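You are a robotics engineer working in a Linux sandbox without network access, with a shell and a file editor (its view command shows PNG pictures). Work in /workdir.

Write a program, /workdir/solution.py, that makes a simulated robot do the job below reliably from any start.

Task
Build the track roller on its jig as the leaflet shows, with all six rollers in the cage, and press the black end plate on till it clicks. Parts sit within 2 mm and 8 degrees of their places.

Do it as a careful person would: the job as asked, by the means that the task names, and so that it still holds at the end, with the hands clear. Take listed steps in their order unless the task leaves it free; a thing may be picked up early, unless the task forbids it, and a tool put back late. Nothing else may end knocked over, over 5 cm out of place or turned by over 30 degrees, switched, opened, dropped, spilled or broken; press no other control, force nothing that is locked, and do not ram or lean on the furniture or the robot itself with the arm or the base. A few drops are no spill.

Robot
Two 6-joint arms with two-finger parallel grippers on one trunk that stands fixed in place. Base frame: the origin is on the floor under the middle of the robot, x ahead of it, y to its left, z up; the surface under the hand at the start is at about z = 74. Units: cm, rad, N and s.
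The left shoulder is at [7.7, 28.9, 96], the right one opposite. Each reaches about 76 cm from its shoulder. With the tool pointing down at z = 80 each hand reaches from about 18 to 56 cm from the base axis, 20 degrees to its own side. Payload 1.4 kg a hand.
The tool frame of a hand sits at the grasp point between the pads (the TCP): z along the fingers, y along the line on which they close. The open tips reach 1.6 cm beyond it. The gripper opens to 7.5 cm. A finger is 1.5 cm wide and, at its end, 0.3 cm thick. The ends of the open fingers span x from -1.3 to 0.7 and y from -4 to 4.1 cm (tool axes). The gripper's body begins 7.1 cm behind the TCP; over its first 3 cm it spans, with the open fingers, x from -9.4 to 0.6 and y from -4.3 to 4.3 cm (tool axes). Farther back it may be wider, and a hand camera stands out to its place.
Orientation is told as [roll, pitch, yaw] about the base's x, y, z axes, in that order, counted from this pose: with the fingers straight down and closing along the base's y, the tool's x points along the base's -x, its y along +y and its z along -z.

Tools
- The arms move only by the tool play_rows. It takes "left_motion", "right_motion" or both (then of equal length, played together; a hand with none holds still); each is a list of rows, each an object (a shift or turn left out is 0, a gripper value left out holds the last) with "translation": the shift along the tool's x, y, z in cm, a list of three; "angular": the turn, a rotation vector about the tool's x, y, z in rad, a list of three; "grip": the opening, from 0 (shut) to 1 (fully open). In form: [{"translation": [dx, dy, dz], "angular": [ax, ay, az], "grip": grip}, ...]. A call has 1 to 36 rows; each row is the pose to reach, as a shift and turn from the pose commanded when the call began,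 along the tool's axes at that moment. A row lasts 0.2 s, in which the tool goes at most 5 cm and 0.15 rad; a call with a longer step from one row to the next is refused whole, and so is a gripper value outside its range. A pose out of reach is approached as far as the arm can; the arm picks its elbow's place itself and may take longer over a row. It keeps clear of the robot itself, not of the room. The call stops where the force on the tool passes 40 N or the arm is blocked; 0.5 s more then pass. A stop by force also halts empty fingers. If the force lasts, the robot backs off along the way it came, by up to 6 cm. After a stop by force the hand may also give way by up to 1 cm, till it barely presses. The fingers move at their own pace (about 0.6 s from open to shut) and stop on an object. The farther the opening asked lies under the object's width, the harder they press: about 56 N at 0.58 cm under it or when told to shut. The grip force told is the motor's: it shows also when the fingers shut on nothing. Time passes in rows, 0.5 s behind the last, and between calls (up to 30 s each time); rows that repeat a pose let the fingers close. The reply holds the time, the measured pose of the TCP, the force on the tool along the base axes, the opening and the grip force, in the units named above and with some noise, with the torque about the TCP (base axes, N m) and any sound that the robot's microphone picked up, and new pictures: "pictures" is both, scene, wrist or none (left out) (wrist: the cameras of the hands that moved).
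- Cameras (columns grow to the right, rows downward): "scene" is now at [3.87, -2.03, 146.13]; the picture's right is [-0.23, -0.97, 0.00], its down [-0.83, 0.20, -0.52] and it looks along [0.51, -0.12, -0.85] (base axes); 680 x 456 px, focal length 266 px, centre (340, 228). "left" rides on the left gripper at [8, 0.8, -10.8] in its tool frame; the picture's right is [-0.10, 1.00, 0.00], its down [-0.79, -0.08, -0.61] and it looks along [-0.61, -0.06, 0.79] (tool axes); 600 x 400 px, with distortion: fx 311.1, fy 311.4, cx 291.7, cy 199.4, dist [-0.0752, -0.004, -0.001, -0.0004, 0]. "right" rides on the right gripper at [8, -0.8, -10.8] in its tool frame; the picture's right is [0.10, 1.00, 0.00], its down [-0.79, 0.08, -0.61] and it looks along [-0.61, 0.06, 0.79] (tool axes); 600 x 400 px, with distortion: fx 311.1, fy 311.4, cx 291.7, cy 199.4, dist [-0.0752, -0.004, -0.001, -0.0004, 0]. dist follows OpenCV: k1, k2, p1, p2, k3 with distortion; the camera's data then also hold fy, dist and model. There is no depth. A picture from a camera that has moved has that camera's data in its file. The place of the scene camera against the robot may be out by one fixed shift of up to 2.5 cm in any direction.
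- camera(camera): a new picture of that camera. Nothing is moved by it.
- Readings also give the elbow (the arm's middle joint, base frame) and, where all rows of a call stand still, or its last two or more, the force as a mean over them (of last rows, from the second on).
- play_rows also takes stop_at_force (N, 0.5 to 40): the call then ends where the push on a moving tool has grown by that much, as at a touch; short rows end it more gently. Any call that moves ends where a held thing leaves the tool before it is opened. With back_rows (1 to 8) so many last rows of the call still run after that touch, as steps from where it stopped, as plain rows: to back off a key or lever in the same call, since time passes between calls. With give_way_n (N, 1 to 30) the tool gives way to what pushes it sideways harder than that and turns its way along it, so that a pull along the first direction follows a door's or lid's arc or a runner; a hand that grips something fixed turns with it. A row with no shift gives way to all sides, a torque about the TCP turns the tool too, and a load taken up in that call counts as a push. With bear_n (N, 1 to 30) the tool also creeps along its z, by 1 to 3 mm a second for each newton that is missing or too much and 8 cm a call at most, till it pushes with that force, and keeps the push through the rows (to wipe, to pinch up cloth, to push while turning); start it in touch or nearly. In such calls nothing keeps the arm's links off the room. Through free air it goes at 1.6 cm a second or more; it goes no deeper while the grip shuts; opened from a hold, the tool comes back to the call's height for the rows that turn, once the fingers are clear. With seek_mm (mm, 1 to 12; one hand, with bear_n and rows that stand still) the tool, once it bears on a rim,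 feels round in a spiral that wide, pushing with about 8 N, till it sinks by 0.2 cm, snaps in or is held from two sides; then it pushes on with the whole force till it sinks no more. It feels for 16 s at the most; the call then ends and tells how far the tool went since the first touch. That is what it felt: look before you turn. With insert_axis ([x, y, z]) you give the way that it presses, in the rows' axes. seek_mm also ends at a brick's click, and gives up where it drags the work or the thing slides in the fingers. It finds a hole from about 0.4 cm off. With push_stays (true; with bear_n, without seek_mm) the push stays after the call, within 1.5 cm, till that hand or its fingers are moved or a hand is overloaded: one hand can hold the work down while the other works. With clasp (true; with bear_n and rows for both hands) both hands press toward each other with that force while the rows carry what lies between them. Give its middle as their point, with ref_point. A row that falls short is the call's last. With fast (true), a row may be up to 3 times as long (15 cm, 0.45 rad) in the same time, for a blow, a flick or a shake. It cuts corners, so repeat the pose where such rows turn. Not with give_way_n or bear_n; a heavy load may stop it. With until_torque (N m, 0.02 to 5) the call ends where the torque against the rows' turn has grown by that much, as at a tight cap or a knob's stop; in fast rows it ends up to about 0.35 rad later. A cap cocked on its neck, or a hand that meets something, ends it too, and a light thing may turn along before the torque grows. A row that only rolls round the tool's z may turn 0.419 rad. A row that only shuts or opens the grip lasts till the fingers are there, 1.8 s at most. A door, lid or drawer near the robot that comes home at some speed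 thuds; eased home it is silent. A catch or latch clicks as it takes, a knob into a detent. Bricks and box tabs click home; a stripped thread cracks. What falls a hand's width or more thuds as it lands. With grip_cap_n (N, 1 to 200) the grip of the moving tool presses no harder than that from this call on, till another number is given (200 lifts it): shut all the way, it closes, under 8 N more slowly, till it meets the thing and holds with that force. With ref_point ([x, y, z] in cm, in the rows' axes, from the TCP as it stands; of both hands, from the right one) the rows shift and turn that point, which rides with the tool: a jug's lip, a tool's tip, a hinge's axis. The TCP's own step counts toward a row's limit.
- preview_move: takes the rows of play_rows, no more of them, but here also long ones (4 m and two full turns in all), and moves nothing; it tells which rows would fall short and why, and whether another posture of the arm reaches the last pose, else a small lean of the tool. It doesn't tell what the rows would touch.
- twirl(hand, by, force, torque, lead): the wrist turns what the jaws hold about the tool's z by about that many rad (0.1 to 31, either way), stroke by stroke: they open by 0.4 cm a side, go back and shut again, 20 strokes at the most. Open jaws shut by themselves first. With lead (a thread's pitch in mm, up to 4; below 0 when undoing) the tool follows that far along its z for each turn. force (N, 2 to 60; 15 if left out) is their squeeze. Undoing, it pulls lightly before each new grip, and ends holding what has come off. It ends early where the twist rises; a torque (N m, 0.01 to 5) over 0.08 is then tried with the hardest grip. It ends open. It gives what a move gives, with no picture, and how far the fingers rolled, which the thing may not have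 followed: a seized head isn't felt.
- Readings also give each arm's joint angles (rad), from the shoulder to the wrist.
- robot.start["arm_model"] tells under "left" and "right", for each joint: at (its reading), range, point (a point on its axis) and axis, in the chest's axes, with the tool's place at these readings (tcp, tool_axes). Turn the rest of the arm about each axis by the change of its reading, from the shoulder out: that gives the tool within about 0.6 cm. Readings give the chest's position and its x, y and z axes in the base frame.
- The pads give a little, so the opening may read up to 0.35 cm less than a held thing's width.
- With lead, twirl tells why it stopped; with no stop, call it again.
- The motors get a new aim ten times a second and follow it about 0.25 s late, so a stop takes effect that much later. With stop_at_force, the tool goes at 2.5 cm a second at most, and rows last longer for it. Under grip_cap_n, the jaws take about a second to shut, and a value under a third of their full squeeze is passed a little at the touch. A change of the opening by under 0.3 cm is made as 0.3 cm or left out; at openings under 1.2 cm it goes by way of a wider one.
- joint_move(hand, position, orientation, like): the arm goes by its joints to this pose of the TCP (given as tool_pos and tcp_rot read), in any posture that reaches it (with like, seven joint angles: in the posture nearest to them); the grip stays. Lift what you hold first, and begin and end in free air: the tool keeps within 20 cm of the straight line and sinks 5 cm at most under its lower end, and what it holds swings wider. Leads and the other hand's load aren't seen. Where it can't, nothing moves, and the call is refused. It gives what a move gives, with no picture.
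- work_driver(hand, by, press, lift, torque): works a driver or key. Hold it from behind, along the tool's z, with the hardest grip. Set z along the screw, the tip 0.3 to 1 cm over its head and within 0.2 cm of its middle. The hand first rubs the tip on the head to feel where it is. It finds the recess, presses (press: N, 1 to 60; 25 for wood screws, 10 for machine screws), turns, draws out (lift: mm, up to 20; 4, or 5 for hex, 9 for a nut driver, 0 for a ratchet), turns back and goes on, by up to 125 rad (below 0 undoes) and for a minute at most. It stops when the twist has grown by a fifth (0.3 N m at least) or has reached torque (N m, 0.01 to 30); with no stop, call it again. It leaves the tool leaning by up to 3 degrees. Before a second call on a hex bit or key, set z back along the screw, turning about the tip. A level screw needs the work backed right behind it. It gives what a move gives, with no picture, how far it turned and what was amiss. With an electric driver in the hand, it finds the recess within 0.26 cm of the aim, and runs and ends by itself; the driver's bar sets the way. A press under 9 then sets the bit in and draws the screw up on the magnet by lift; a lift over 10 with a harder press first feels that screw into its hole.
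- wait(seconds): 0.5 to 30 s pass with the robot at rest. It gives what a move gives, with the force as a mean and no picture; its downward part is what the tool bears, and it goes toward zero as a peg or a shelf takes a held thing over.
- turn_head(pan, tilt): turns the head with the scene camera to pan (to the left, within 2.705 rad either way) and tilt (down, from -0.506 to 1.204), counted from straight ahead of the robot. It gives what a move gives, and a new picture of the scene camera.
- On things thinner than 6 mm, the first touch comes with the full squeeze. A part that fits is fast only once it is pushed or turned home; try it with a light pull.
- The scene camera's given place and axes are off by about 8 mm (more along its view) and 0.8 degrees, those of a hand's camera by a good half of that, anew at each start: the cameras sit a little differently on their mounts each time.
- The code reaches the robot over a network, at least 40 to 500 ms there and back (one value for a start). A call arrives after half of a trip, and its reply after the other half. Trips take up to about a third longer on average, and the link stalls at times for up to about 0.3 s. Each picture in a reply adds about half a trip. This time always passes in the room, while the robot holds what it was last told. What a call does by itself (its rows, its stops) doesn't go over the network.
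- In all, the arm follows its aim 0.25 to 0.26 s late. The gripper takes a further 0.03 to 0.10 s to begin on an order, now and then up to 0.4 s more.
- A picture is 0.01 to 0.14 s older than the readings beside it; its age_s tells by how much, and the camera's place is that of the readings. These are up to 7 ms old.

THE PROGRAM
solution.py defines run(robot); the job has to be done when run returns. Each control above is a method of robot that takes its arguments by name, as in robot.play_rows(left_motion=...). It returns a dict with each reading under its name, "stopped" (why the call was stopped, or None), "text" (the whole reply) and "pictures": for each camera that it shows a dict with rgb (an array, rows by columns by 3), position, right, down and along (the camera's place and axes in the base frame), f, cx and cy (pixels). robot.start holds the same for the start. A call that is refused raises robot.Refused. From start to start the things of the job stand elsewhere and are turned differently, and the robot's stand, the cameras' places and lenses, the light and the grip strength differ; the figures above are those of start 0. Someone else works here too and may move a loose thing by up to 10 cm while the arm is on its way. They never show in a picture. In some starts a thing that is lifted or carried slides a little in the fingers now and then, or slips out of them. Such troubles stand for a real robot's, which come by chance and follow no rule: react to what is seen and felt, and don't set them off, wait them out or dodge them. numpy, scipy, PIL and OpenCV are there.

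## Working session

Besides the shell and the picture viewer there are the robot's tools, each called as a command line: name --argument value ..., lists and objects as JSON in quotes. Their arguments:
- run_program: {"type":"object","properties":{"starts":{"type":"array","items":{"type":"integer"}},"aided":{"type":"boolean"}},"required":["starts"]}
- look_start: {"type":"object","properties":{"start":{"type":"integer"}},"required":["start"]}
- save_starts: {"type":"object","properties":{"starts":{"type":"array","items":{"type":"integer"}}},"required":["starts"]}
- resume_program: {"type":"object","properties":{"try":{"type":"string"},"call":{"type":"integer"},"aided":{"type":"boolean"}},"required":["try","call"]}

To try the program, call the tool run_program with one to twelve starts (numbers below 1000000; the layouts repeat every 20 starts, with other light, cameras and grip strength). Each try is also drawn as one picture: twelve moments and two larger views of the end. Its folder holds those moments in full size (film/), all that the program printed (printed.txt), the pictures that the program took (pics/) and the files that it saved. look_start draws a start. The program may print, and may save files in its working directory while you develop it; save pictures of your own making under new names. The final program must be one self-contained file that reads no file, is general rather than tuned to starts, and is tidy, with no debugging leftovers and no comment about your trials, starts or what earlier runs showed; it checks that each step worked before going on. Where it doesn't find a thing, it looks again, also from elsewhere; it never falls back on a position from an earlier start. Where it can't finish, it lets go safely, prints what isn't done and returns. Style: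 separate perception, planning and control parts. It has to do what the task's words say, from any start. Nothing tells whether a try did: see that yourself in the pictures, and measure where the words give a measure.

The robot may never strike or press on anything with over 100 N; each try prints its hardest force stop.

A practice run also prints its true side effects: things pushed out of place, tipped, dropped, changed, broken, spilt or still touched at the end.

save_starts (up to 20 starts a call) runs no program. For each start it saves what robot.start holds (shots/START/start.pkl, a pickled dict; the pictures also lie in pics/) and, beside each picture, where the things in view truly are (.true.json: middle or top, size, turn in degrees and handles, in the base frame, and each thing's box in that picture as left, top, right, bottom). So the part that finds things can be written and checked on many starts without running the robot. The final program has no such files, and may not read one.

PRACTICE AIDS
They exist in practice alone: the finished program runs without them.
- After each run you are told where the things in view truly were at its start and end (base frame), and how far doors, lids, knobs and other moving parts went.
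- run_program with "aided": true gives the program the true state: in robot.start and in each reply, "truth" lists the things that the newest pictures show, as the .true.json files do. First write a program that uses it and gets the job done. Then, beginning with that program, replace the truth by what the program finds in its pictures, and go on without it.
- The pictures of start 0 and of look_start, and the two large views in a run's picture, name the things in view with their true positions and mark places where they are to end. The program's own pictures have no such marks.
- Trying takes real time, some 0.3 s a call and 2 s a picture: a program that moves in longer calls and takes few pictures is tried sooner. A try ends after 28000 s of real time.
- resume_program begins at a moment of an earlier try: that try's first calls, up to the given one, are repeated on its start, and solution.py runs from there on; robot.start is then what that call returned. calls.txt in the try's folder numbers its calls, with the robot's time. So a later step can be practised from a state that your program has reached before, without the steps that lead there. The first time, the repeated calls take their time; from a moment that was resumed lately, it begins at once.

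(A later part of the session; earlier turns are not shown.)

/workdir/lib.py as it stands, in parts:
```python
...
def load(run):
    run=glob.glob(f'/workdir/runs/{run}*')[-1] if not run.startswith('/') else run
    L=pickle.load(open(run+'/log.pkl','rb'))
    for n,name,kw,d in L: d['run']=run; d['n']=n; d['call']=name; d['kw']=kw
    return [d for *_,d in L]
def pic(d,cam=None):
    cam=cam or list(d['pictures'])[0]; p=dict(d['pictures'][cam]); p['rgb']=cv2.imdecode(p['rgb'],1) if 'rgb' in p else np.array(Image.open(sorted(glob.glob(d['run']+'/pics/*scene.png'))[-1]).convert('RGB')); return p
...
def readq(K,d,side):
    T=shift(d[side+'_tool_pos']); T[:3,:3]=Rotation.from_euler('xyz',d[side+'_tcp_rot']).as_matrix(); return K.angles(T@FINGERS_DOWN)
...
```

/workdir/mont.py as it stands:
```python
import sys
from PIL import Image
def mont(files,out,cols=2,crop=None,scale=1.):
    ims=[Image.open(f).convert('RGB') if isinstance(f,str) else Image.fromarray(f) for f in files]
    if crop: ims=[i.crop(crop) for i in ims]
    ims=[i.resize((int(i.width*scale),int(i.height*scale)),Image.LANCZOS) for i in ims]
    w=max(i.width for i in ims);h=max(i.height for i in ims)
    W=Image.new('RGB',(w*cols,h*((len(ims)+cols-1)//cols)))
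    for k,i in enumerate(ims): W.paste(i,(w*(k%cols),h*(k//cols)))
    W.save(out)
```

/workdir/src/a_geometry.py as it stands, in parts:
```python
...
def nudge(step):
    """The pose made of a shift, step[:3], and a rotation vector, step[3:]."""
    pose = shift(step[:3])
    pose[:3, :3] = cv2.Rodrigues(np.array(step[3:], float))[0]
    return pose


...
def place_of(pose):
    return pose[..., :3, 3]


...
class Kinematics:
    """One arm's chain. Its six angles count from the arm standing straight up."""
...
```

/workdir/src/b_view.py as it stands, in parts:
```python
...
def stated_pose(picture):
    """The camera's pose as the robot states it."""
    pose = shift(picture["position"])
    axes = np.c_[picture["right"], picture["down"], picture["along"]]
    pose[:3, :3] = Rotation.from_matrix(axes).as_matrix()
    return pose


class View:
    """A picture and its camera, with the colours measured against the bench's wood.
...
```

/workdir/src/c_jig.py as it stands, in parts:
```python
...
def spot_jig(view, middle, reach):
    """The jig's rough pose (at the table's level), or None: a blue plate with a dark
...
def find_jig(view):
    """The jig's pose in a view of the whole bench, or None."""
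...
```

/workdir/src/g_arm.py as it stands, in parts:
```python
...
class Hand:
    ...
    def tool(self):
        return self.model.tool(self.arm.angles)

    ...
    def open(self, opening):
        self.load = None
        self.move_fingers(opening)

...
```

```bash
cd /workdir && cat src/h_job.py; cat dev.py; cat ed.py ev.py
```

```text
class Mover:
    """Gets the hands about. One works at a time, while the other is parked."""

    def __init__(self, hands, bench):
        self.hands, self.bench, self.hand = hands, bench, None
        self.planner = Planner(bench, {side: hand.model for side, hand in hands.items()})

    @property
    def side(self):
        return self.hand and self.hand.side

    def use(self, side):
        if side != self.side:
            self.park()
            self.hand = self.hands[side]
        return self.hand

    def park(self):
        if self.hand:
            self.go(self.hand.rest)
            self.hand = None

    def go(self, angles):
        hand = self.hand
        hand.follow(self.planner.route(hand.side, hand.arm.goal, angles, hand.arm.width, hand.load))

    def approach(self, tool):
        """Travels to a pose and comes down into it."""
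        self.go(self.hand.angles(shift(RISE * Z) @ tool))
        self.hand.enter(tool)

    def look(self):
        """A view from where the hand is. If it shows the jig, the arm's model learns from it."""
        hand = self.hand
        picture = hand.picture()
        fit = sight_jig(hand.view(picture), self.bench, bodies([hand.carried] if hand.load else []))
        if fit and fit.seen > 0.45 and fit.support > 0.7:
            hand.model.learn(picture[1], self.bench.jig, fit)
        return hand.view(picture)

    def look_at(self, point, without=None, avoid=()):
        """A steep, close view of a point, not from the places in avoid; None if out of reach."""
        side, tool = self.planner.viewpoint(point, self.side, without, avoid)
        if side is None:
            return None
        self.use(side)
        self.go(self.hand.angles(shift(RISE * Z) @ tool))
        self.hand.open(FULL_OPENING)
        self.hand.enter(tool)
        return self.look()

# ======================================================================================
# Control: looking for things
# ======================================================================================


class Stuck(Exception):
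    """The job can't go on."""


HEAD_AIMS = ((0.0, 1.1), (0.3, 1.0), (-0.3, 1.0), (0.0, 0.9))


def look_from_head(robot, aims, jig=None):
    """The first view of the head camera that shows the jig, tied to it, and the jig's pose."""
    for pan, tilt in aims:
        picture = robot.turn_head(pan=pan, tilt=tilt)["pictures"]["scene"]
        view = View(picture, stated_pose(picture))
        seen = find_jig(view)
        if seen is not None:
            if jig is None:
                jig = upright(np.r_[place_of(seen)[:2], TABLE], wrap(heading_of(seen), np.pi))
            seen = seen @ turn(2, np.pi * np.rint((heading_of(jig) - heading_of(seen)) / np.pi))
            view.pose = jig @ invert(seen) @ view.pose
            return view, jig
    return None, jig


class Scout:
    """Finds the parts on the bench, and checks those on the jig."""

    def __init__(self, robot, mover):
        self.robot, self.mover, self.bench = robot, mover, mover.bench
        self.rng = np.random.default_rng(0)

    def tour(self, side, count):
        """Pictures of the jig from all round."""
        hand, pictures = self.mover.use(side), []
        hand.open(FULL_OPENING)
        for tool in self.mover.planner.tour(side, count, self.rng):
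            self.mover.approach(tool)
            pictures.append(hand.picture())
        return pictures

    def calibrate(self, side):
        """Learns where a hand truly is from a tour round the jig. Gives the tour's views."""
        hand, jig, pictures = self.mover.hands[side], self.bench.jig, []
        for _ in range(3):
            pictures += self.tour(side, 10)
            mount = find_fingers([picture for picture, _, _ in pictures], hand.model.bare_mount)
            if mount is not None:
                break
        else:
            raise Stuck(f"the {side} camera doesn't show its fingers")
        hand.model.bare_mount = mount
        for picture in pictures:
            fit = sight_jig_roughly(hand.view(picture), jig, anywhere=not hand.model.sights)
            if fit:
                hand.model.learn(picture[1], jig, fit)
        dbg('calibrated', side, len(hand.model.sights), np.std([step_between(jig, hand.model.camera(q) @ s) for q, s, w in hand.model.sights], 0) * [10, 10, 10, 57, 57, 57]) #dbg
        if len(hand.model.sights) < 5:
            raise Stuck(f"the {side} camera doesn't show the jig")
        return [hand.view(picture) for picture in pictures]

    def examine(self, thing):
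        """Looks at a suspected part from close by. Gives the part, or None if it isn't there."""
        bench = self.bench
        view = self.mover.look_at(thing.foot + thing.kind.height * Z, thing, bench.vain_looks(thing))
        found = view and recognise(view, bench, thing, 2.0)
        bench.loose.remove(thing)
        if found:
            bench.confirm(found)
        elif view:
            bench.refuted.append((thing, view.eye))
            bench.survey(TopView([view], thing.foot, 16))
        return found

    def survey_from_head(self, aims):
        self.mover.park()
        view, _ = look_from_head(self.robot, aims, self.bench.jig)
        if view:
            self.bench.survey(TopView([view], (44, 0), 48))

    def searches(self):
        """Searches ever more thoroughly. Yields how good a suspect is then worth a look."""
        yield 0.5
        self.survey_from_head(HEAD_AIMS)
        yield 0.35
        for point in self.mover.planner.sweep():
            view = self.mover.look_at(point)
            if view:
                self.bench.survey(TopView([view], point, 18))
                yield 0.5
        for side, hand in self.mover.hands.items():
            self.bench.survey_jig([hand.view(picture) for picture in self.tour(side, 8)])
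            yield 0.45
        self.survey_from_head(HEAD_AIMS[1:])
        yield from (0.25, 0.15)

    def find(self, kind):
        """A loose part of the kind, seen from close by."""
        for least in self.searches():
            for _ in range(4):
                things = self.bench.likeliest(kind)
                found = things and things[0].score > least and self.examine(things[0])
                if found:
                    return found
        raise Stuck(f"no {kind.name} is to be found")

    def inspections(self):
        """Steep views of the work from different sides, tied to the jig."""
        bench, eyes = self.bench, []
        for _ in range(3):
            view = self.mover.look_at(bench.axis + 5.0 * Z, avoid=eyes)
            jig = view and sight_jig(view, bench)
            if view:
                eyes.append(view.eye)
            if jig:
                view.pose = bench.jig @ invert(jig.pose) @ view.pose
                yield view

    def inspect(self, kind, seats):
        """The part that is on the jig at or over one of the seats, or None."""
        found = None
        for view in self.inspections():
            found = sight_work(view, self.bench, kind, seats) or found
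            if found and is_seated(found, seats):
                break
        return found

    def recount(self):
        """Looks at all rollers again, and strikes out those not seen to be seated."""
        doubtful = [thing for thing in self.bench.built if thing.kind is ROLLER]
        for view in self.inspections():
            for roller in list(doubtful):
                found = sight_work(view, self.bench, ROLLER, [roller.pose])
                if found and is_seated(found, [roller.pose]):
                    doubtful.remove(roller)
            if not doubtful:
                break
        self.bench.built = [thing for thing in self.bench.built if thing not in doubtful]

# ======================================================================================
# Control: handling parts
# ======================================================================================


class Handler:
    """Takes parts, puts them down, fits them on the jig and presses them home."""

    def __init__(self, mover):
        self.mover, self.bench, self.move = mover, mover.bench, None

    @property
    def hand(self):
        return self.mover.hand

    def aim_at(self, thing, tilt):
        """Brings the open fingers over a part, by sight. Gives the pose for gripping it."""
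        hand, kind = self.hand, thing.kind
        above = shift((kind.height - kind.grip_height + 0.9) * Z)
        grasp = grasp_pose(kind, thing.foot, heading_of(thing.pose), tilt)
        self.mover.go(hand.angles(shift(RISE * Z) @ above @ grasp))
        hand.open(kind.opening)
        hand.enter(above @ grasp)
        for attempt in range(4):
            pose = relocate(hand.view() if attempt else self.mover.look(), self.bench, thing)
            if pose is None:
                raise Mishap(f"the {kind.name} is no longer there")
            thing.pose = pose
            grasp = grasp_pose(kind, thing.foot, heading_of(thing.pose), tilt)
            dbg('  off', 10 * (place_of(hand.tool) - place_of(above @ grasp))) #dbg
            if apart(place_of(hand.tool), place_of(grasp)) < 0.1 + 0.03 * attempt:
                break
            hand.settle(above @ grasp, 0.07)
        return grasp

    def take(self, thing, move):
        """Grips a part, notes how it sits in the fingers, and lifts it."""
        hand, kind, (yaw, tilt) = self.mover.use(move.side), thing.kind, move.take
        dbg('TAKE', kind.name, thing.foot, move.side, round(move.cost, 1), np.degrees(move.take), np.degrees(move.put)) #dbg
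        self.move, thing.pose = move, upright(thing.foot, yaw)
        grasp = self.aim_at(thing, tilt)
        hand.stroke(grasp)
        hand.move_fingers(0)
        dbg('  shut', hand.arm.width, 10 * (place_of(hand.tool) - place_of(grasp))) #dbg
        if not -0.45 < hand.arm.width - kind.grip_width < 0.25:
            hand.open(kind.opening)
            raise Mishap(f"the fingers missed the {kind.name}")
        hand.load = Thing(kind, invert(hand.tool) @ thing.pose)
        hand.load.pose[1, 3] = 0
        if kind is not FALLEN_ROLLER:
            self.note_load(hand.view(), False)
        self.bench.loose.remove(thing)
        hand.rise(kind.height + 0.5)

    def note_load(self, view, loose):
        """Notes how the view shows the held part to sit in the fingers."""
        hand = self.hand
        fit = sight_load(view, hand.load.kind, hand.carried.pose, loose)
        if shows_part(fit, hand.load.kind):
            hand.load.pose = invert(hand.tool) @ fit.pose

    def set_down(self, move):
        """Puts the held part on the table, standing it up if the move is meant to."""
        hand, (yaw, tilt) = self.hand, move.put
        kind, spot = hand.load.kind, place_of(move.goal)
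        if tilt == move.take[1]:
            tool = upright(spot, yaw) @ invert(hand.load.pose)
        else:
            kind, tool = ROLLER, righted_pose(move.take[1], spot, yaw, tilt)
        self.mover.approach(shift(1.0 * Z) @ tool)
        hand.stroke(shift(-0.15 * Z) @ tool, 0.2)
        dbg('  down', spot, 10 * (place_of(hand.tool) - place_of(tool))) #dbg
        hand.view() #dbg
        hand.open(kind.opening)
        self.bench.confirm(Thing(kind, upright(spot, yaw), sure=True))
        hand.rise(kind.height + 1.0)

    def align(self, goal, loose):
        """Brings the held part just above the work, by sight. Gives the tool's pose with
        the part at the goal."""
        hand, bench, kind = self.hand, self.bench, self.hand.load.kind
        above = (TABLE + kind.entry + 0.55 - goal[2, 3]) * Z
        self.mover.approach(shift(above + (0.9 if kind is ROLLER else 0.3) * Z) @ goal @ invert(hand.load.pose))
        for attempt in range(6):
            view = hand.view() if attempt or not loose else self.mover.look()
            self.note_load(view, loose and not attempt)
            jig = sight_jig(view, bench, bodies([hand.carried]))
            if jig is None:
                raise Mishap("the jig doesn't show")
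            wanted = jig.pose @ invert(bench.jig) @ goal
            if kind is ROLLER:
                wanted = shift(sight_gap(view, jig.pose, bodies([hand.carried, bench.built[0]]))) @ wanted
            tool = wanted @ invert(hand.load.pose)
            off = place_of(invert(wanted) @ hand.carried.pose)
            dbg('  off', 10 * off) #dbg
            if attempt and np.hypot(*off[:2]) < 0.04 + 0.015 * attempt:
                break
            hand.settle(shift(jig.pose[:3, :3] @ above) @ tool)
        return tool

    def lower(self, tool):
        """Lowers the held part into the work, a little at a time. Tells whether it went in."""
        hand, kind = self.hand, self.hand.load.kind
        depth = kind.entry - kind.seat - kind.fall
        for height in np.r_[np.arange(depth - 0.7, 0.3, -1.1), 0]:
            hand.stroke(shift(height * Z) @ tool)
            short = place_of(hand.tool) - place_of(tool) - height * Z
            dbg('  in', height, 10 * short, hand.arm.reply[hand.side + '_contact_force']) #dbg
            if short[2] > (0.5 if height or kind is ROLLER else 0.65) or np.hypot(*short[:2]) > 0.45:
                return False
        return True

    def feel_height(self):
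        """Tells by sight how far a roller that was held up is above the rim. If it rests on
        the rim, that shows how far along the line of sight it sits in the fingers."""
        hand = self.hand
        view = hand.view()
        self.note_load(view, False)
        jig = sight_jig(view, self.bench, bodies([hand.carried]))
        if jig is None:
            return 0.0
        pose = hand.carried.pose
        foot = place_of(invert(jig.pose) @ pose)
        gap = foot[2] - (ROLLER.entry - 0.04)
        dbg('  felt', 10 * gap, foot) #dbg
        if -0.2 < gap < 0.6:
            sight = carry(pose, ROLLER.height * Z) - view.eye
            hand.load.pose = invert(hand.tool) @ shift(-gap * sight / sight[2]) @ pose
        return gap if np.hypot(*foot[:2]) < TYRE.radius else 0.0

    def insert(self, move):
        """Fits the held part on the jig and lets go of it."""
        hand, kind = self.hand, self.hand.load.kind
        for attempt, offset in enumerate(((0, 0), (0, 0), (0.1, 0), (-0.1, 0), (0, 0.12), (0, -0.12))):
            goal = upright(place_of(move.goal), move.put[0]) @ shift([*offset, 0])
            if self.lower(self.align(goal, not attempt)) or kind is ROLLER and self.feel_height() < -0.7:
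                hand.open(release_opening(kind))
                hand.rise(3.0)
                return
            hand.rise(TABLE + kind.entry + 1.5 - (hand.aim @ hand.load.pose)[2, 3])
        raise Mishap(f"the {kind.name} doesn't go in")

    def press(self, force):
        """Presses the end plate down with the fingertips."""
        side, tool = self.mover.planner.pressing(self.mover.side)
        if side is None:
            raise Stuck("the end plate can't be reached from above")
        hand, above = self.mover.use(side), shift(1.3 * Z)
        self.mover.go(hand.angles(shift(RISE * Z) @ above @ tool))
        hand.open(PRESS_OPENING)
        hand.enter(above @ tool)
        self.mover.look()
        hand.settle(above @ tool, 0.1)
        hand.stroke(tool)
        dbg('  touch', 10 * (place_of(hand.tool) - place_of(tool)), hand.arm.reply[hand.side + '_contact_force']) #dbg
        hand.arm.press(force, 2.0)

    def free_hand(self):
        """After a mishap: puts down what is still held, and lifts the hand clear."""
        hand = self.hand
        if hand is None:
            return
        if hand.load and not hand.holds:
            fallen = self.bench.ground(hand.carried.foot)
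            self.bench.loose.append(Thing(hand.load.part, upright(fallen)))
            hand.load = None
        hand.rise(2.5)
        if hand.load:
            move = self.mover.planner.unloading(hand.side, hand.carried, self.move.take[1])
            if move.side is None:
                raise Stuck(f"there is no room for the {hand.load.kind.name}")
            self.set_down(move)

# ======================================================================================
# The job
# ======================================================================================


class Job:
    """The leaflet's steps, each checked, and tried again if it went wrong."""

    def __init__(self, robot):
        hands = {side: Hand(robot, side) for side in ("right", "left")}
        for hand in hands.values():
            hand.follow(hand.arm.rows_between(hand.arm.goal, hand.rest, 2.5))
        view, jig = look_from_head(robot, HEAD_AIMS)
        if view is None:
            raise Stuck("the jig is not to be seen")
        self.bench = Bench(view, jig)
        self.mover = Mover(hands, self.bench)
        self.planner = self.mover.planner
        self.scout, self.handler = Scout(robot, self.mover), Handler(self.mover)
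        self.unchecked = False

    def persist(self, step, *arguments):
        """Repeats a step until it tells that it is done."""
        trouble = None
        for _ in range(12):
            try:
                if trouble:
                    self.handler.free_hand()
                    trouble = None
                if step(*arguments):
                    return
            except Mishap as mishap:
                trouble = mishap
                dbg('MISHAP', mishap) #dbg
        raise Stuck(trouble or "a step keeps on failing")

    def calibrate(self):
        views = [view for side in self.mover.hands for view in self.scout.calibrate(side)[::2]]
        self.bench.survey_jig(views)
        return True

    def put_aside(self, thing):
        """Moves a part to where it is easier to take, and stands it up if it has fallen."""
        move = self.planner.righting(thing) if thing.kind is FALLEN_ROLLER else Move(np.inf)
        if move.cost > Planner.TOO_COSTLY:
            move = self.planner.relay(thing, self.mover.side)
        if move.side is None:
            raise Stuck(f"the {thing.kind.name} is out of reach")
        self.handler.take(thing, move)
        self.handler.set_down(move)

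    def clear_jig(self):
        """Moves away a roller that is in the way of the work. Done when there is none."""
        for thing in self.bench.loose:
            if thing.part is ROLLER and apart(thing.foot, self.bench.axis) < 7.5:
                found = self.scout.examine(thing)
                if found:
                    self.put_aside(found)
                return False
        return True

    def mount(self, kind):
        """Brings a part a step nearer to its seat. Done when it is seen to sit there."""
        thing = None
        if self.unchecked:
            seats = self.bench.seats(kind)
            thing = self.scout.inspect(kind, seats)
            self.unchecked = False
            if thing and is_seated(thing, seats):
                self.bench.build_in(thing)
                return True
            if thing:
                self.bench.confirm(thing)
        thing = thing or self.scout.find(kind)
        move = self.planner.mounting(thing, self.mover.side)
        if move.cost > Planner.TOO_COSTLY:
            self.put_aside(thing)
        else:
            self.handler.take(thing, move)
            self.unchecked = True
            self.handler.insert(move)
        return False

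    def fill_cage(self):
        """Done when a last look shows a roller in every pocket."""
        while self.bench.missing(ROLLER):
            self.persist(self.mount, ROLLER)
        self.scout.recount()
        self.unchecked = self.bench.missing(ROLLER) > 0
        return not self.unchecked

    def press_home(self):
        """Done when the end plate has clicked and is seen in its seat."""
        for force in (28, 32, 35):
            self.handler.press(force)
            if self.clicks() > self.clicks_before:
                seats = self.bench.seats(END_PLATE)
                plate = self.scout.inspect(END_PLATE, seats)
                if plate and is_seated(plate, seats):
                    return True
                raise Stuck("the end plate isn't in its seat")
        raise Stuck("the end plate doesn't click")

    def clicks(self):
        return sum(hand.arm.clicks for hand in self.mover.hands.values())

    def build(self):
        self.persist(self.calibrate)
        self.persist(self.clear_jig)
        for kind in (RACE, CAGE, TYRE):
            self.persist(self.mount, kind)
        self.persist(self.fill_cage)
        self.clicks_before = self.clicks()
        self.persist(self.mount, END_PLATE)
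        self.persist(self.press_home)

    def withdraw(self):
        """Puts down what is held and takes the hands away from the work."""
        self.handler.free_hand()
        self.mover.park()
        return True

    def undone(self):
        missing = [f"{self.bench.missing(kind)} x {kind.name}" for kind in PARTS if self.bench.missing(kind)]
        return f"not fitted: {', '.join(missing)}" if missing else "the end plate is not pressed home"


def run(robot):
    try:
        job = Job(robot)
    except (Stuck, Mishap) as trouble:
        print(f"Nothing is done: {trouble}.")
        return
    try:
        job.build()
        print("The track roller is built.")
    except Stuck as trouble:
        print(f"Not done: {trouble}; {job.undone()}.")
    try:
        job.persist(job.withdraw)
    except Stuck as trouble:
        print(f"The hands are not clear: {trouble}.")


import pickle, time, traceback
np.set_printoptions(precision=2,suppress=True,linewidth=170)
class Log:
    def __init__(s,robot):
        s.r=robot; s.start=robot.start; s.Refused=robot.Refused; s.n=0; s.log=[(0,'start',{},s.strip(robot.start))]; s.lines=[]
    def strip(s,d):
        d=dict(d); d['pictures']={c:{k:(cv2.imencode('.png',v,[cv2.IMWRITE_PNG_COMPRESSION,1])[1] if k=='rgb' else v) for k,v in p.items()} for c,p in (d.get('pictures') or {}).items()}; d['tag']=None; return d
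    def __getattr__(s,n):
        def f(*a,**kw):
            s.n+=1; d=getattr(s.r,n)(*a,**kw); s.log.append((s.n,n,kw,s.strip(d)))
            if d.get('stopped'): dbg('STOPPED',d['stopped'])
            return d
        return f
def fmt(a):
    if isinstance(a,(float,np.floating)): return '%.2f'%a
    if isinstance(a,(list,tuple)): return '['+' '.join(fmt(x) for x in a)+']'
    if isinstance(a,np.ndarray): return '['+' '.join('%.1f'%x for x in a.ravel())+']'
    return str(a)
def dbg(*a,**kw):
    d=LOG.log[-1][3]
    if 'fits' in kw: d.setdefault('fits',[]).extend(kw.pop('fits'))
    d.update(kw)
    if a: LOG.lines.append('%d '%LOG.n+' '.join(fmt(x) for x in a))
job_run=run
def run(robot):
    global LOG
    LOG=Log(robot)
    try: job_run(LOG)
    except Exception: dbg(traceback.format_exc()); print(traceback.format_exc()[-600:])
    finally:
        pickle.dump(LOG.log,open('log.pkl','wb')); open('dbg.txt','w').write('\n'.join(LOG.lines)+'\n')
import os; os.chdir('/workdir')
def sub(f,a,b,cnt=1):
    f='src/'+[x for x in sorted(os.listdir('src')) if x.startswith(f)][0]
    s=open(f).read(); assert a in s,(f,a); open(f,'w').write(s.replace(a,b,cnt))
def between(f,a,b,new):
    f='src/'+[x for x in sorted(os.listdir('src')) if x.startswith(f)][0]
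    s=open(f).read(); i=s.index(a); j=s.index(b,i) if b else len(s); open(f,'w').write(s[:i]+new+s[j:])
# usage: ev.py runprefix : condensed events
import sys,glob,re
for r in sorted(glob.glob(f'/workdir/runs/{sys.argv[1]}*')):
    print('==',r.split('/')[-1],open(r+'/printed.txt').read().strip()[-200:])
    for l in open(r+'/dbg.txt'):
        if re.search(sys.argv[2] if len(sys.argv)>2 else 'MISHAP|STOP|felt|Trace|Error|down',l): print('  ',l.rstrip()[:int(sys.argv[3]) if len(sys.argv)>3 else 150])
```

```bash
cd /workdir && cat t20.py; cat t15.py; cat lib.py show.py; ls runs | tail -12; python ev.py 019 'MISHAP|STOP|Trace|Error' 200 | head -60
```

```text
from lib import *
import re
O=pickle.load(open('runs/020_start103/probe.pkl','rb'))
P=hand_points(6.0); slab=Solid(upright([0,0,0]),(16,44),0,85.5); res={}
for side,y,yaw,tilt,z,T,text in O:
    m=re.search(r'row (\d+): ([^;]*); short by ([\d.]+) cm',text)
    if not m: res.setdefault((side,y,yaw),[]).append('ok to %.1f'%T[-1][0,3]); continue
    k=int(m[1])-6
    if k<0: res.setdefault((side,y,yaw),[]).append('pre'+m[2][-12:]); continue
    t=shift(float(m[3])*X)@T[k]; d=slab.distance(carry(t,P)); j=d.argmin()
    res.setdefault((side,y,yaw),[]).append('%s x%.1f d%.1f @%s'%('' if 'body' in m[2] else m[2][-10:],t[0,3],d[j],fmt(P[j])) if 0 else '%sx%.1f d%.1f (%.0f,%.0f,%.0f)'%('' if 'body' in m[2] else '!',t[0,3],d[j],*P[j]))
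for k,v in res.items(): print(k,' | '.join(v))
from lib import *
S=pickle.load(open('S.pkl','rb')); CAL=pickle.load(open('cal.pkl','rb'))
st=load(RUNS[0])[0]
KN={'flanged inner race':RACE,'brass cage':CAGE,'steel tyre':TYRE,'black end plate':END_PLATE,'bearing roller':ROLLER}
for s,run in zip(S,RUNS):
    t0=time.time(); B=Bench(View(s['p'],s['pose']),s['jig']); M={}
    for side in('right','left'):
        c=CAL[run].get(side,CAL[RUNS[0]][side]); M[side]=ArmModel(Kinematics(st,side),c[0]); M[side].errors=c[1]
    B.loose=[]
    for t in s['things']:
        if t['name'] in KN: B.confirm(Thing(FALLEN_ROLLER if t['tilt']>45 else KN[t['name']],upright(np.r_[t['at'][:2],74.8 if t['z'][0]>74.5 else 74],t['yaw']+(np.pi/6 if 'cage' in t['name'] else 0))))
    P=Planner(B,M); o=[]; f=lambda m:'%.1f%s%s'%(m.cost,m.side[0],int(np.degrees(m.take[1]))) if m.side else 'X'
    for t in list(B.loose):
        if t.kind is FALLEN_ROLLER or t.kind is ROLLER and apart(t.foot,B.axis)<7.5:
            m=P.righting(t) if t.kind is FALLEN_ROLLER else P.relay(t); o.append(('U' if t.kind is FALLEN_ROLLER else 'R')+f(m))
            if not m.side:
                m=P.relay(t); o.append('R'+f(m))
                if m.side and t.kind is FALLEN_ROLLER: t.pose=m.goal; m=P.righting(t); o.append('U'+f(m))
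            if m.side: t.pose=m.goal; t.kind=ROLLER
    pk=list(heading_of(B.jig)+np.pi/6+np.arange(6)*np.pi/3); side=None
    for kind in (RACE,CAGE,TYRE)+(ROLLER,)*6+(END_PLATE,):
        t=[t for t in B.loose if t.kind is kind][0]
        G=[upright(B.axis+kind.seat*Z,heading_of(B.jig))] if kind is not ROLLER else [upright(B.axis+3.9*Z+1.66*spoke(a),a) for a in pk]
        m=P.transfer(t,G,side); o.append(kind.name[-4:-2]+f(m))
        if not m.side or m.cost>12:
            m=P.relay(t); o[-1]+='>'+f(m)
            if m.side: t.pose=m.goal; m=P.transfer(t,G,side); o[-1]+='>'+f(m)
        side=m.side; g=m.goal if m.side else G[0]
        if kind is ROLLER: pk=[a for a in pk if abs(wrap(a-heading_of(g)))>.1]; g=shift(-1.1*Z)@g
        B.loose.remove(t); t.pose=g; B.built.append(t)
    print(s['run'],' '.join(o),len(P.tour('left',10,np.random.default_rng(0))),round(time.time()-t0))
import glob,pickle,json,sys,time
from PIL import Image
from mont import mont
for f in sorted(glob.glob('/workdir/src/*.py')): exec(compile(open(f).read(),f,'exec'))
np.set_printoptions(precision=3,suppress=True,linewidth=170)
def load(run):
    run=glob.glob(f'/workdir/runs/{run}*')[-1] if not run.startswith('/') else run
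    L=pickle.load(open(run+'/log.pkl','rb'))
    for n,name,kw,d in L: d['run']=run; d['n']=n; d['call']=name; d['kw']=kw
    return [d for *_,d in L]
def pic(d,cam=None):
    cam=cam or list(d['pictures'])[0]; p=dict(d['pictures'][cam]); p['rgb']=cv2.imdecode(p['rgb'],1) if 'rgb' in p else np.array(Image.open(sorted(glob.glob(d['run']+'/pics/*scene.png'))[-1]).convert('RGB')); return p
def grey(a,lo,hi): return np.repeat((255*ramp(a,lo,hi)).astype(np.uint8)[...,None],3,2)
def draw(rgb,uvs,box=None,sc=3,cols=((255,0,0),(0,255,0),(255,0,255),(0,255,255),(255,255,0)),gain=1,rad=16):
    x0,y0,x1,y1=[int(v) for v in (box if box is not None else (0,0,rgb.shape[1],rgb.shape[0]))]
    M=np.array([[sc,0,-sc*x0],[0,sc,-sc*y0]],float)
    im=cv2.warpAffine((255*(rgb/255.)**(1/gain)).astype(np.uint8),M,(int((x1-x0)*sc),int((y1-y0)*sc)),flags=cv2.INTER_CUBIC)
    for k,uv in enumerate(uvs):
        for u in np.reshape(uv,(-1,2)):
            if np.all(np.abs(u)<5000): cv2.circle(im,(int(round((u[0]-x0)*sc*16)),int(round((u[1]-y0)*sc*16))),rad,cols[k%len(cols)],-1,cv2.LINE_AA,4)
    return im
def label(im,t):
    im=np.ascontiguousarray(im); cv2.putText(im,str(t),(3,14),0,0.45,(0,0,0),3); cv2.putText(im,str(t),(3,14),0,0.45,(255,255,0),1); return im
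RUNS=sorted(glob.glob('/workdir/runs/01[12]_*'))
def readq(K,d,side):
    T=shift(d[side+'_tool_pos']); T[:3,:3]=Rotation.from_euler('xyz',d[side+'_tcp_rot']).as_matrix(); return K.angles(T@FINGERS_DOWN)
def truth(d):
    t=d['truth']; return t['things'] if isinstance(t,dict) else t
def hovers():
    CAL=pickle.load(open('/workdir/cal.pkl','rb'))
    for run in RUNS:
        L=load(run); b=[t for d in L if 'truth' in d for t in truth(d) if t['name']=='roller block'][0]
        J=upright(np.r_[b['centre'][:2],74],np.radians(b['yaw']+90))@shift([1.5,13.5,0])
        if run.endswith('103'): J=upright([33.8,-1.5,74])
        to=CAL[run]['jig']@invert(J)
        for d in L:
            if isinstance(d['tag'],tuple) and d['pictures']:
                side=list(d['pictures'])[0]; K=Kinematics(L[0],side); A=ArmModel(K,CAL[run][side][0]); A.errors=CAL[run][side][1]; q=readq(K,d,side); p=pic(d)
                ts=[t for t in truth(d) if t['name']==d['tag'][1] and apart(t['centre'],d['tag'][2])<0.5]
                if not ts: continue
                t=ts[0]; foot=carry(to,np.r_[t['centre'][:2],74.8 if t['foot_top_z'][0]>74.5 else 74])
                yield dict(run=run[-3:],side=side,p=p,view=View(p,A.camera(q)),tool=A.tool(q),name=t['name']+(' lying' if t['tilt']>45 else ''),foot=foot,yaw=np.radians(t['yaw'])+heading_of(to),jig=CAL[run]['jig'],n=d['n'])
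def dbg(*a,**k): pass
# usage: show.py run n1 n2 ... [-s halfsize cm] : crops round the TCP with fitted outlines
from lib import *
KINDS={k.name:k for k in PARTS+(FALLEN_ROLLER,)}
def crop(d,half=4.5,px=440,lines=True,at=None):
    p=pic(d); v=View(p,d['pose'],[hand_blocker(d['tool'],d['width']+0.1)]); uv=[]
    for name,pose in (d.get('fits',[]) if lines else []):
        o,b=(jig_outline,JIG_BODY) if name=='jig' else (prongs_outline,()) if name=='prongs' else (KINDS[name].outline,KINDS[name].core)
        uv.append(OutlineFitter(v,o,b).lay_out(pose)[1])
    P=carry(d['tool'],[0,0,3]) if at is None else at; c=v.pixels(P); k=311/np.linalg.norm(v.eye-P)*half
    return label(draw(p['rgb'],uv,box=(*(c-k),*(c+k)),sc=px/2/k,rad=14),(d['run'][-12:],d['n']))
if __name__=='__main__':
    a=sys.argv[1:]; half=4.5; px=440; lines='-n' not in a; a=[x for x in a if x!='-n']
    if '-s' in a: i=a.index('-s'); half=float(a[i+1]); del a[i:i+2]
    if '-p' in a: i=a.index('-p'); px=int(a[i+1]); del a[i:i+2]
    L=load(a[0]); ims=[]
    for n in a[1:]:
        d=[d for d in L if d['n']<=int(n) and 'pose' in d and d['pictures']][-1]; ims.append(crop(d,half,px,lines))
    mont(ims,'a.png',min(len(ims),1760//px))
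013_start3
014_start3
015_start105
016_start105
017_start105
018_start102
018_start105
019_start100
019_start103
019_start107
019_start117
020_start103
== 019_start100 The track roller is built.
   330 MISHAP the jig doesn't show
   371 MISHAP the fingers missed the roller
== 019_start103 Not done: the cage is no longer there; not fitted: 1 x cage, 1 x tyre, 6 x roller, 1 x end plate.
   142 MISHAP the fingers missed the cage
   169 MISHAP the cage is no longer there
   204 MISHAP the fingers missed the cage
   213 MISHAP the cage is no longer there
   222 MISHAP the cage is no longer there
   257 MISHAP the fingers missed the cage
   266 MISHAP the cage is no longer there
   275 MISHAP the cage is no longer there
   284 MISHAP the cage is no longer there
   319 MISHAP the fingers missed the cage
   328 MISHAP the cage is no longer there
   352 MISHAP the cage is no longer there
== 019_start107 The track roller is built.
   493 STOPPED stopped in row 8 (right hand): the held thing left the tool; the commanded pose is now the measured one
   493 MISHAP the end plate left the fingers
== 019_start117 Not done: no tyre is to be found; not fitted: 1 x tyre, 6 x roller, 1 x end plate.
```

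```bash
cd /workdir && python t20.py | cut -c1-230; sed -n 1,400p runs/019_start103/dbg.txt | grep -n -i -E 'TAKE|shut|off' | head -24; python - <<'E'
from lib import *
L=load('019_start103')
for d in L[120:143]:
    if 'reach' in d['text']: print(d['n'], d['text'][:400].replace('\n',' | ')); break
print(L[130].keys())
E
```

```text
('right', 1.7, -60) x21.6 d1.1 (1,-6,-6) | ok to 22.5 | ok to 22.5
('right', 1.7, -30) x19.2 d0.8 (1,-3,2) | x20.1 d0.8 (1,-6,-6) | x28.0 d-0.0 (10,-3,-12) | x19.8 d0.9 (1,-5,-4)
('right', 1.7, 0) prehe shoulder) | x17.4 d0.8 (1,3,2) | x29.3 d0.4 (10,-3,-12) | prehe shoulder)
('right', 1.7, 30) prehe shoulder) | x20.3 d0.9 (4,0,-10) | x27.7 d-0.0 (10,3,-12) | prehe shoulder)
('right', 1.7, 60) prehe shoulder) | x22.2 d0.9 (8,3,-10) | x23.2 d-0.5 (8,3,-10) | prehe shoulder)
('right', 1.7, 90) prehe shoulder) | x22.9 d1.3 (-5,6,-6) | x22.9 d1.3 (-7,6,-6) | prehe shoulder)
('right', 1.7, 120) x27.1 d1.1 (-9,6,-6) | x26.6 d1.1 (-9,6,-6) | x25.8 d1.1 (-9,6,-6) | x23.8 d0.4 (-6,5,-4)
('right', 1.7, 150) prehe shoulder) | prehe shoulder) | prehe shoulder) | prehe shoulder)
('right', -8, -60) x21.7 d1.2 (1,-6,-6) | x22.2 d0.9 (8,-3,-10) | x24.5 d-0.0 (10,-3,-12) | x21.6 d1.2 (1,-5,-5)
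('right', -8, -30) x19.2 d0.8 (1,-3,2) | x20.3 d0.9 (4,-3,-10) | x28.2 d-0.0 (10,-3,-12) | x19.9 d1.0 (1,-5,-4)
('right', -8, 0) x16.6 d-0.3 (1,3,2) | x17.3 d0.7 (1,3,2) | x29.5 d0.6 (10,-3,-12) | x17.3 d0.7 (1,3,2)
('right', -8, 30) x19.4 d0.9 (1,3,2) | x20.3 d0.9 (4,0,-10) | x27.8 d-0.0 (10,3,-12) | x19.8 d0.9 (1,5,-4)
('right', -8, 60) x21.7 d1.2 (1,6,-6) | x22.4 d0.9 (8,3,-10) | x23.1 d-0.6 (8,3,-10) | x21.5 d1.1 (1,5,-4)
('right', -8, 90) x23.0 d1.4 (-7,6,-6) | x22.9 d1.3 (-5,6,-6) | x22.9 d1.3 (-7,6,-6) | x22.1 d1.2 (-9,5,-5)
('right', -8, 120) x27.1 d1.1 (-9,6,-6) | x26.6 d1.1 (-9,6,-6) | x25.8 d1.1 (-9,6,-6) | x23.9 d0.5 (-6,5,-4)
('right', -8, 150) prehe shoulder) | prehe shoulder) | prehe shoulder) | prehe shoulder)
('left', 1.7, -60) x21.8 d1.3 (1,6,-6) | x22.4 d0.9 (8,3,-10) | x21.6 d1.2 (1,5,-5)
('left', 1.7, -30) x19.4 d1.0 (1,3,2) | x20.2 d0.9 (1,6,-6) | x28.1 d-0.0 (10,3,-12) | x19.9 d1.0 (1,5,-4)
('left', 1.7, 0) x16.9 d-0.0 (1,3,2) | x17.5 d0.9 (4,-3,-10) | x29.4 d0.5 (10,-3,-12) | x17.4 d0.8 (1,3,2)
('left', 1.7, 30) prehe shoulder) | x20.3 d0.9 (4,-3,-10) | x27.7 d-0.0 (10,-3,-12) | x19.9 d1.0 (1,-5,-4)
('left', 1.7, 60) prehe shoulder) | x22.6 d0.9 (8,-3,-10) | x23.2 d-0.5 (8,-3,-10) | x21.7 d1.2 (1,-5,-5)
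('left', 1.7, 90) x23.1 d1.5 (-7,-6,-6) | x23.1 d1.5 (-5,-6,-6) | x23.1 d1.5 (-7,-6,-6) | x22.0 d1.2 (-9,-5,-5)
('left', 1.7, 120) x27.2 d1.2 (-9,-6,-6) | x26.8 d1.2 (-9,-6,-6) | x25.9 d1.2 (-9,-6,-6) | x23.9 d0.5 (-6,-5,-4)
('left', 1.7, 150) prehe shoulder) | prehe shoulder) | prehe shoulder) | prehe shoulder)
6:71 TAKE inner race [36.0 5.6 74.0] left 1.20 [270.0 8.0] [300.0 8.0]
9:75   off [-1.2 -1.2 0.2]
11:77   off [-0.1 -0.4 -0.6]
12:79   shut 2.04 [-0.4 -0.3 -0.0]
17:84   off [0.8 -1.6 30.3]
20:87   off [0.2 -0.3 25.1]
32:113 TAKE cage [20.7 0.8 74.0] right 1.90 [327.8 -12.0] [149.9 -12.0]
34:117   off [5.5 2.0 92.3]
36:123   off [5.0 1.8 89.1]
38:129   off [4.2 1.5 88.4]
40:135   off [3.9 1.4 87.9]
41:141   shut 0.00 [3.6 1.1 108.1]
45:147 TAKE cage [20.6 0.8 74.0] right 2.00 [318.8 -12.0] [149.9 -12.0]
48:151   off [-2.2 -1.7 99.5]
50:157   off [-3.2 -2.0 98.1]
52:163   off [-4.3 -2.3 96.9]
57:174 TAKE cage [20.9 0.7 74.0] right 1.90 [319.0 -12.0] [149.9 -12.0]
59:178   off [-9.9 -2.0 94.8]
61:184   off [-10.0 -2.2 93.6]
63:190   off [-9.7 -2.6 92.5]
65:196   off [-9.8 -3.0 92.1]
66:203   shut 0.00 [-9.6 -2.8 112.0]
70:209 TAKE cage [20.6 0.8 74.0] right 2.00 [327.7 -12.0] [149.9 -12.0]
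76:218 TAKE cage [20.6 0.7 74.0] right 2.00 [326.4 -12.0] [149.9 -12.0]
120 t: 318.7 | left_tool_pos: [18.28, 47.72, 101.84] | left_tcp_rot: [0.002, -0.148, 0.957] | left_contact_force: [0.1, 0.2, 0.3] | left_wrist_torque: [0.02, -0.02, 0.03] | left_width: 7.5 | left_grasp_force: 0.0 | left_joint angles: [-0.963, -0.171, 0.0, 1.813, 1.353, 1.571, -0.007] | left_elbow: [4.59, 28.0, 121.99] | right_tool_pos: [18.98, 1.95, 87.57] | right_tcp_rot: [-0.016, 0.452, -0.342] | right_contact_force: [1.
dict_keys(['stopped', 'text', 't', 'left_tool_pos', 'left_tcp_rot', 'left_contact_force', 'left_wrist_torque', 'left_width', 'left_grasp_force', 'left_joint angles', 'left_elbow', 'right_tool_pos', 'right_tcp_rot', 'right_contact_force', 'right_wrist_torque', 'right_width', 'right_grasp_force', 'right_joint angles', 'right_elbow', 'right hand out of reach, approached as far as the arm can', "right joints allow a turn about the tool's z of", 'chest position', 'chest axes', 'head pan, tilt', 'truth', 'pictures', 'tag', 'run', 'n', 'call', 'kw'])
```

```bash
cd /workdir && ls runs/019_start103 runs/019_start103/film | head -40; ls shots | head -50; python - <<'E'
import json,glob
for s in sorted(glob.glob('shots/*'),key=lambda s:int(s.split('/')[-1])):
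    f=sorted(glob.glob(s+'/pics/*scene*.true.json'))
    if not f: continue
    t=json.load(open(f[0])); t=t['things'] if isinstance(t,dict) else t
    o=[(x['name'][-6:],[round(v,1) for v in x.get('centre',x.get('middle',[0,0]))[:2]]) for x in t if x['name'] in ('flanged inner race','brass cage','steel tyre','black end plate','bearing roller') and x.get('centre',[99])[0]<25]
    print(s,o)
E
```

```text
runs/019_start103:
calls.txt
dbg.txt
film
film.png
log.pkl
pics
printed.txt
solution.py

runs/019_start103/film:
00_0s.png
01_29s.png
02_58s.png
03_101s.png
04_135s.png
05_172s.png
06_222s.png
07_275s.png
08_346s.png
09_456s.png
10_569s.png
11_665s.png
0
1
10
11
12
13
14
15
16
17
18
19
2
3
4
5
6
7
8
9
shots/0 []
shots/1 []
shots/2 [('r race', [23.1, -4.2])]
shots/3 [('s cage', [18.5, 1.7]), (' plate', [23.1, 10.8])]
shots/4 [('roller', [24.6, 0.1])]
shots/5 []
shots/6 [('s cage', [19.9, 2.6]), ('roller', [23.6, -37.0]), ('roller', [21.7, -21.5])]
shots/7 [('roller', [23.6, 12.9])]
shots/8 [('roller', [21.6, -3.5])]
shots/9 [('roller', [24.2, -11.8]), (' plate', [24.1, -1.8])]
shots/10 []
shots/11 []
shots/12 [('r race', [23.1, 27.4]), ('roller', [23.1, 18.5]), (' plate', [18.7, -2.0])]
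shots/13 [('r race', [20.7, -12.2])]
shots/14 []
shots/15 []
shots/16 []
shots/17 []
shots/18 [('roller', [24.3, -16.5])]
shots/19 [('roller', [23.7, -0.7])]
```

```bash
cd /workdir && python - <<'E'
from lib import *
L=load('019_start103')
K=Kinematics(L[0],'right')
for a,d in zip(L[112:124],L[113:125]):
    rows=d['kw'].get('right_motion')
    if not rows: continue
    T=K.tool(readq(K,a,'right')); r=rows[-1]; P=T@nudge(np.r_[r['translation'],r['angular']])
    k=[x for x in d if 'reach' in x]
    print(d['n'],len(rows),'from',place_of(T).round(1),'asked',place_of(P).round(1),'got',d['right_tool_pos'],[d[x] for x in k])
E
```

```text
113 1 from [19.1  1.9 87.9] asked [19.1  1.9 87.9] got [19.08, 1.94, 87.87] []
114 27 from [19.1  1.9 87.9] asked [18.5  1.7 81. ] got [19.06, 1.93, 87.86] ["row 1 (row 1: the arm would meet the robot's body; short by 2.2 cm and 0.017 rad)"]
115 3 from [19.1  1.9 87.9] asked [19.1  1.9 87.9] got [19.01, 1.92, 87.85] []
116 17 from [19.   1.9 87.9] asked [18.5  1.7 78.5] got [19.03, 1.96, 87.82] ["row 1 (row 1: the arm would meet the robot's body; short by 1.8 cm and 0.087 rad)"]
117 1 from [19.   2.  87.8] asked [19.   2.  87.8] got [19.03, 1.96, 87.81] []
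118 19 from [19.   2.  87.8] asked [18.6  1.8 78.5] got [19.01, 1.96, 87.8] ["row 1 (row 1: the arm would meet the robot's body; short by 2.1 cm and 0.087 rad)"]
119 19 from [19.   2.  87.8] asked [18.6  1.8 78.5] got [19.01, 1.97, 87.79] ["row 1 (row 1: the arm would meet the robot's body; short by 2.0 cm and 0.105 rad)"]
120 17 from [19.   2.  87.8] asked [18.4  1.9 83.6] got [18.98, 1.95, 87.57] ["row 1 (row 1: the arm would meet the robot's body; short by 1.0 cm and 0.105 rad)"]
121 17 from [19.   2.  87.6] asked [18.4  1.9 83.5] got [18.99, 1.96, 87.56] ["row 1 (row 1: the arm would meet the robot's body; short by 1.0 cm and 0.105 rad)"]
122 17 from [19.   2.  87.6] asked [18.4  1.9 83.5] got [18.98, 1.95, 87.55] ["row 1 (row 1: the arm would meet the robot's body; short by 1.0 cm and 0.105 rad)"]
123 1 from [19.   2.  87.6] asked [19.   2.  87.5] got [18.97, 1.95, 87.54] []
124 17 from [19.   1.9 87.5] asked [18.4  1.9 83.5] got [18.96, 1.94, 87.54] ["row 1 (row 1: the arm would meet the robot's body; short by 1.1 cm and 0.105 rad)"]
```

```bash
cd /workdir && python - <<'E'
from lib import *
for r in ('018_start102','018_start105','019_start100','019_start107','019_start117','019_start103'):
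    L=load(r); o=[(d['n'],d[x]) for d in L for x in d if 'reach' in x]
    print(r,len(L),len(o),o[:4])
E
sed -n '/TAKE cage/,$p' runs/019_start117/dbg.txt | grep -E 'recognise|locate' | cut -c1-200 | head -40
```

```text
018_start102 432 0 []
018_start105 509 0 []
019_start100 525 0 []
019_start107 567 0 []
019_start117 239 2 [(214, 'row 2 (row 2: joint 6 at its end (1 is at the shoulder); short by 0.4 cm and 0.017 rad)'), (216, 'row 1 (row 1: joint 6 at its end (1 is at the shoulder); short by 0.5 cm and 0.035 rad)')]
019_start103 356 160 [(102, "row 23 (row 23: the arm would meet the robot's body; short by 0.5 cm and 0.017 rad)"), (104, "row 1 (row 1: the arm would meet the robot's body; short by 1.4 cm and 0.017 rad)"), (106, "row 1 (row 1: the arm would meet the robot's body; short by 1.6 cm and 0.017 rad)"), (108, "row 4 (row 4: the arm would meet the robot's body; short by 2.8 cm and 0.0 rad)")]
117 locate cage 0.52 1.00 [-0.9 0.3 -0.5]
119 locate cage 0.51 1.00 [0.0 -0.3 0.1]
144 recognise tyre [59.4 11.0 74.0] 0.85 []
```

View /workdir/runs/019_start117/film.png

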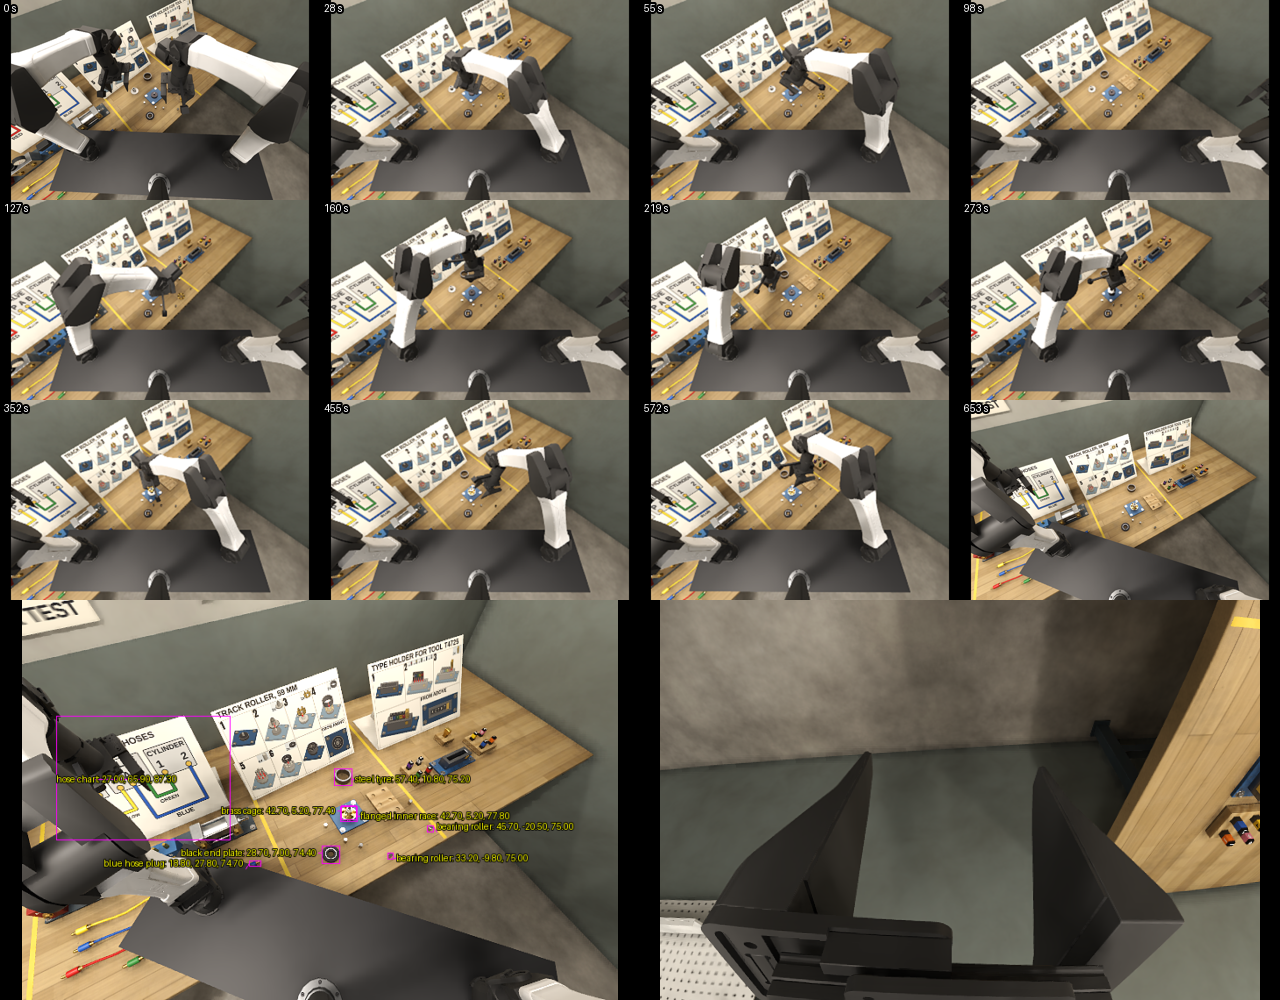

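```bash
cd /workdir && python - <<'E'
from lib import *
L=load('019_start117')
H=[d for d in L if d['call']=='turn_head']
for d in H:
    p=pic(d,'scene'); v=View(p,stated_pose(p)); r=spot_jig(v,(42,0),32); j=find_jig(v)
    print(d['n'],d['kw'],r is not None and place_of(r),j is not None and place_of(j))
E
sed -n '/recognise tyre/,$p' runs/019_start117/dbg.txt | cut -c1-120 | head -30
```

```text
3 {'pan': 0.0, 'tilt': 1.1} [44.4  5.4 74. ] [44.432  5.389 74.078]
147 {'pan': 0.0, 'tilt': 1.1} [44.1  5.4 74. ] [44.519  5.398 73.934]
238 {'pan': 0.3, 'tilt': 1.0} [44.1  5.4 74. ] [44.467  5.416 73.932]
144 recognise tyre [59.4 11.0 74.0] 0.85 []
155 jig 0.87 0.81 [-1.0 1.2 0.8 -0.0 -0.2 -0.1]
167 jig 0.85 0.68 [0.6 0.3 -0.7 -0.0 0.2 0.0]
180 jig 0.91 0.55 [0.6 0.2 -1.8 -0.0 -0.6 -0.1]
```

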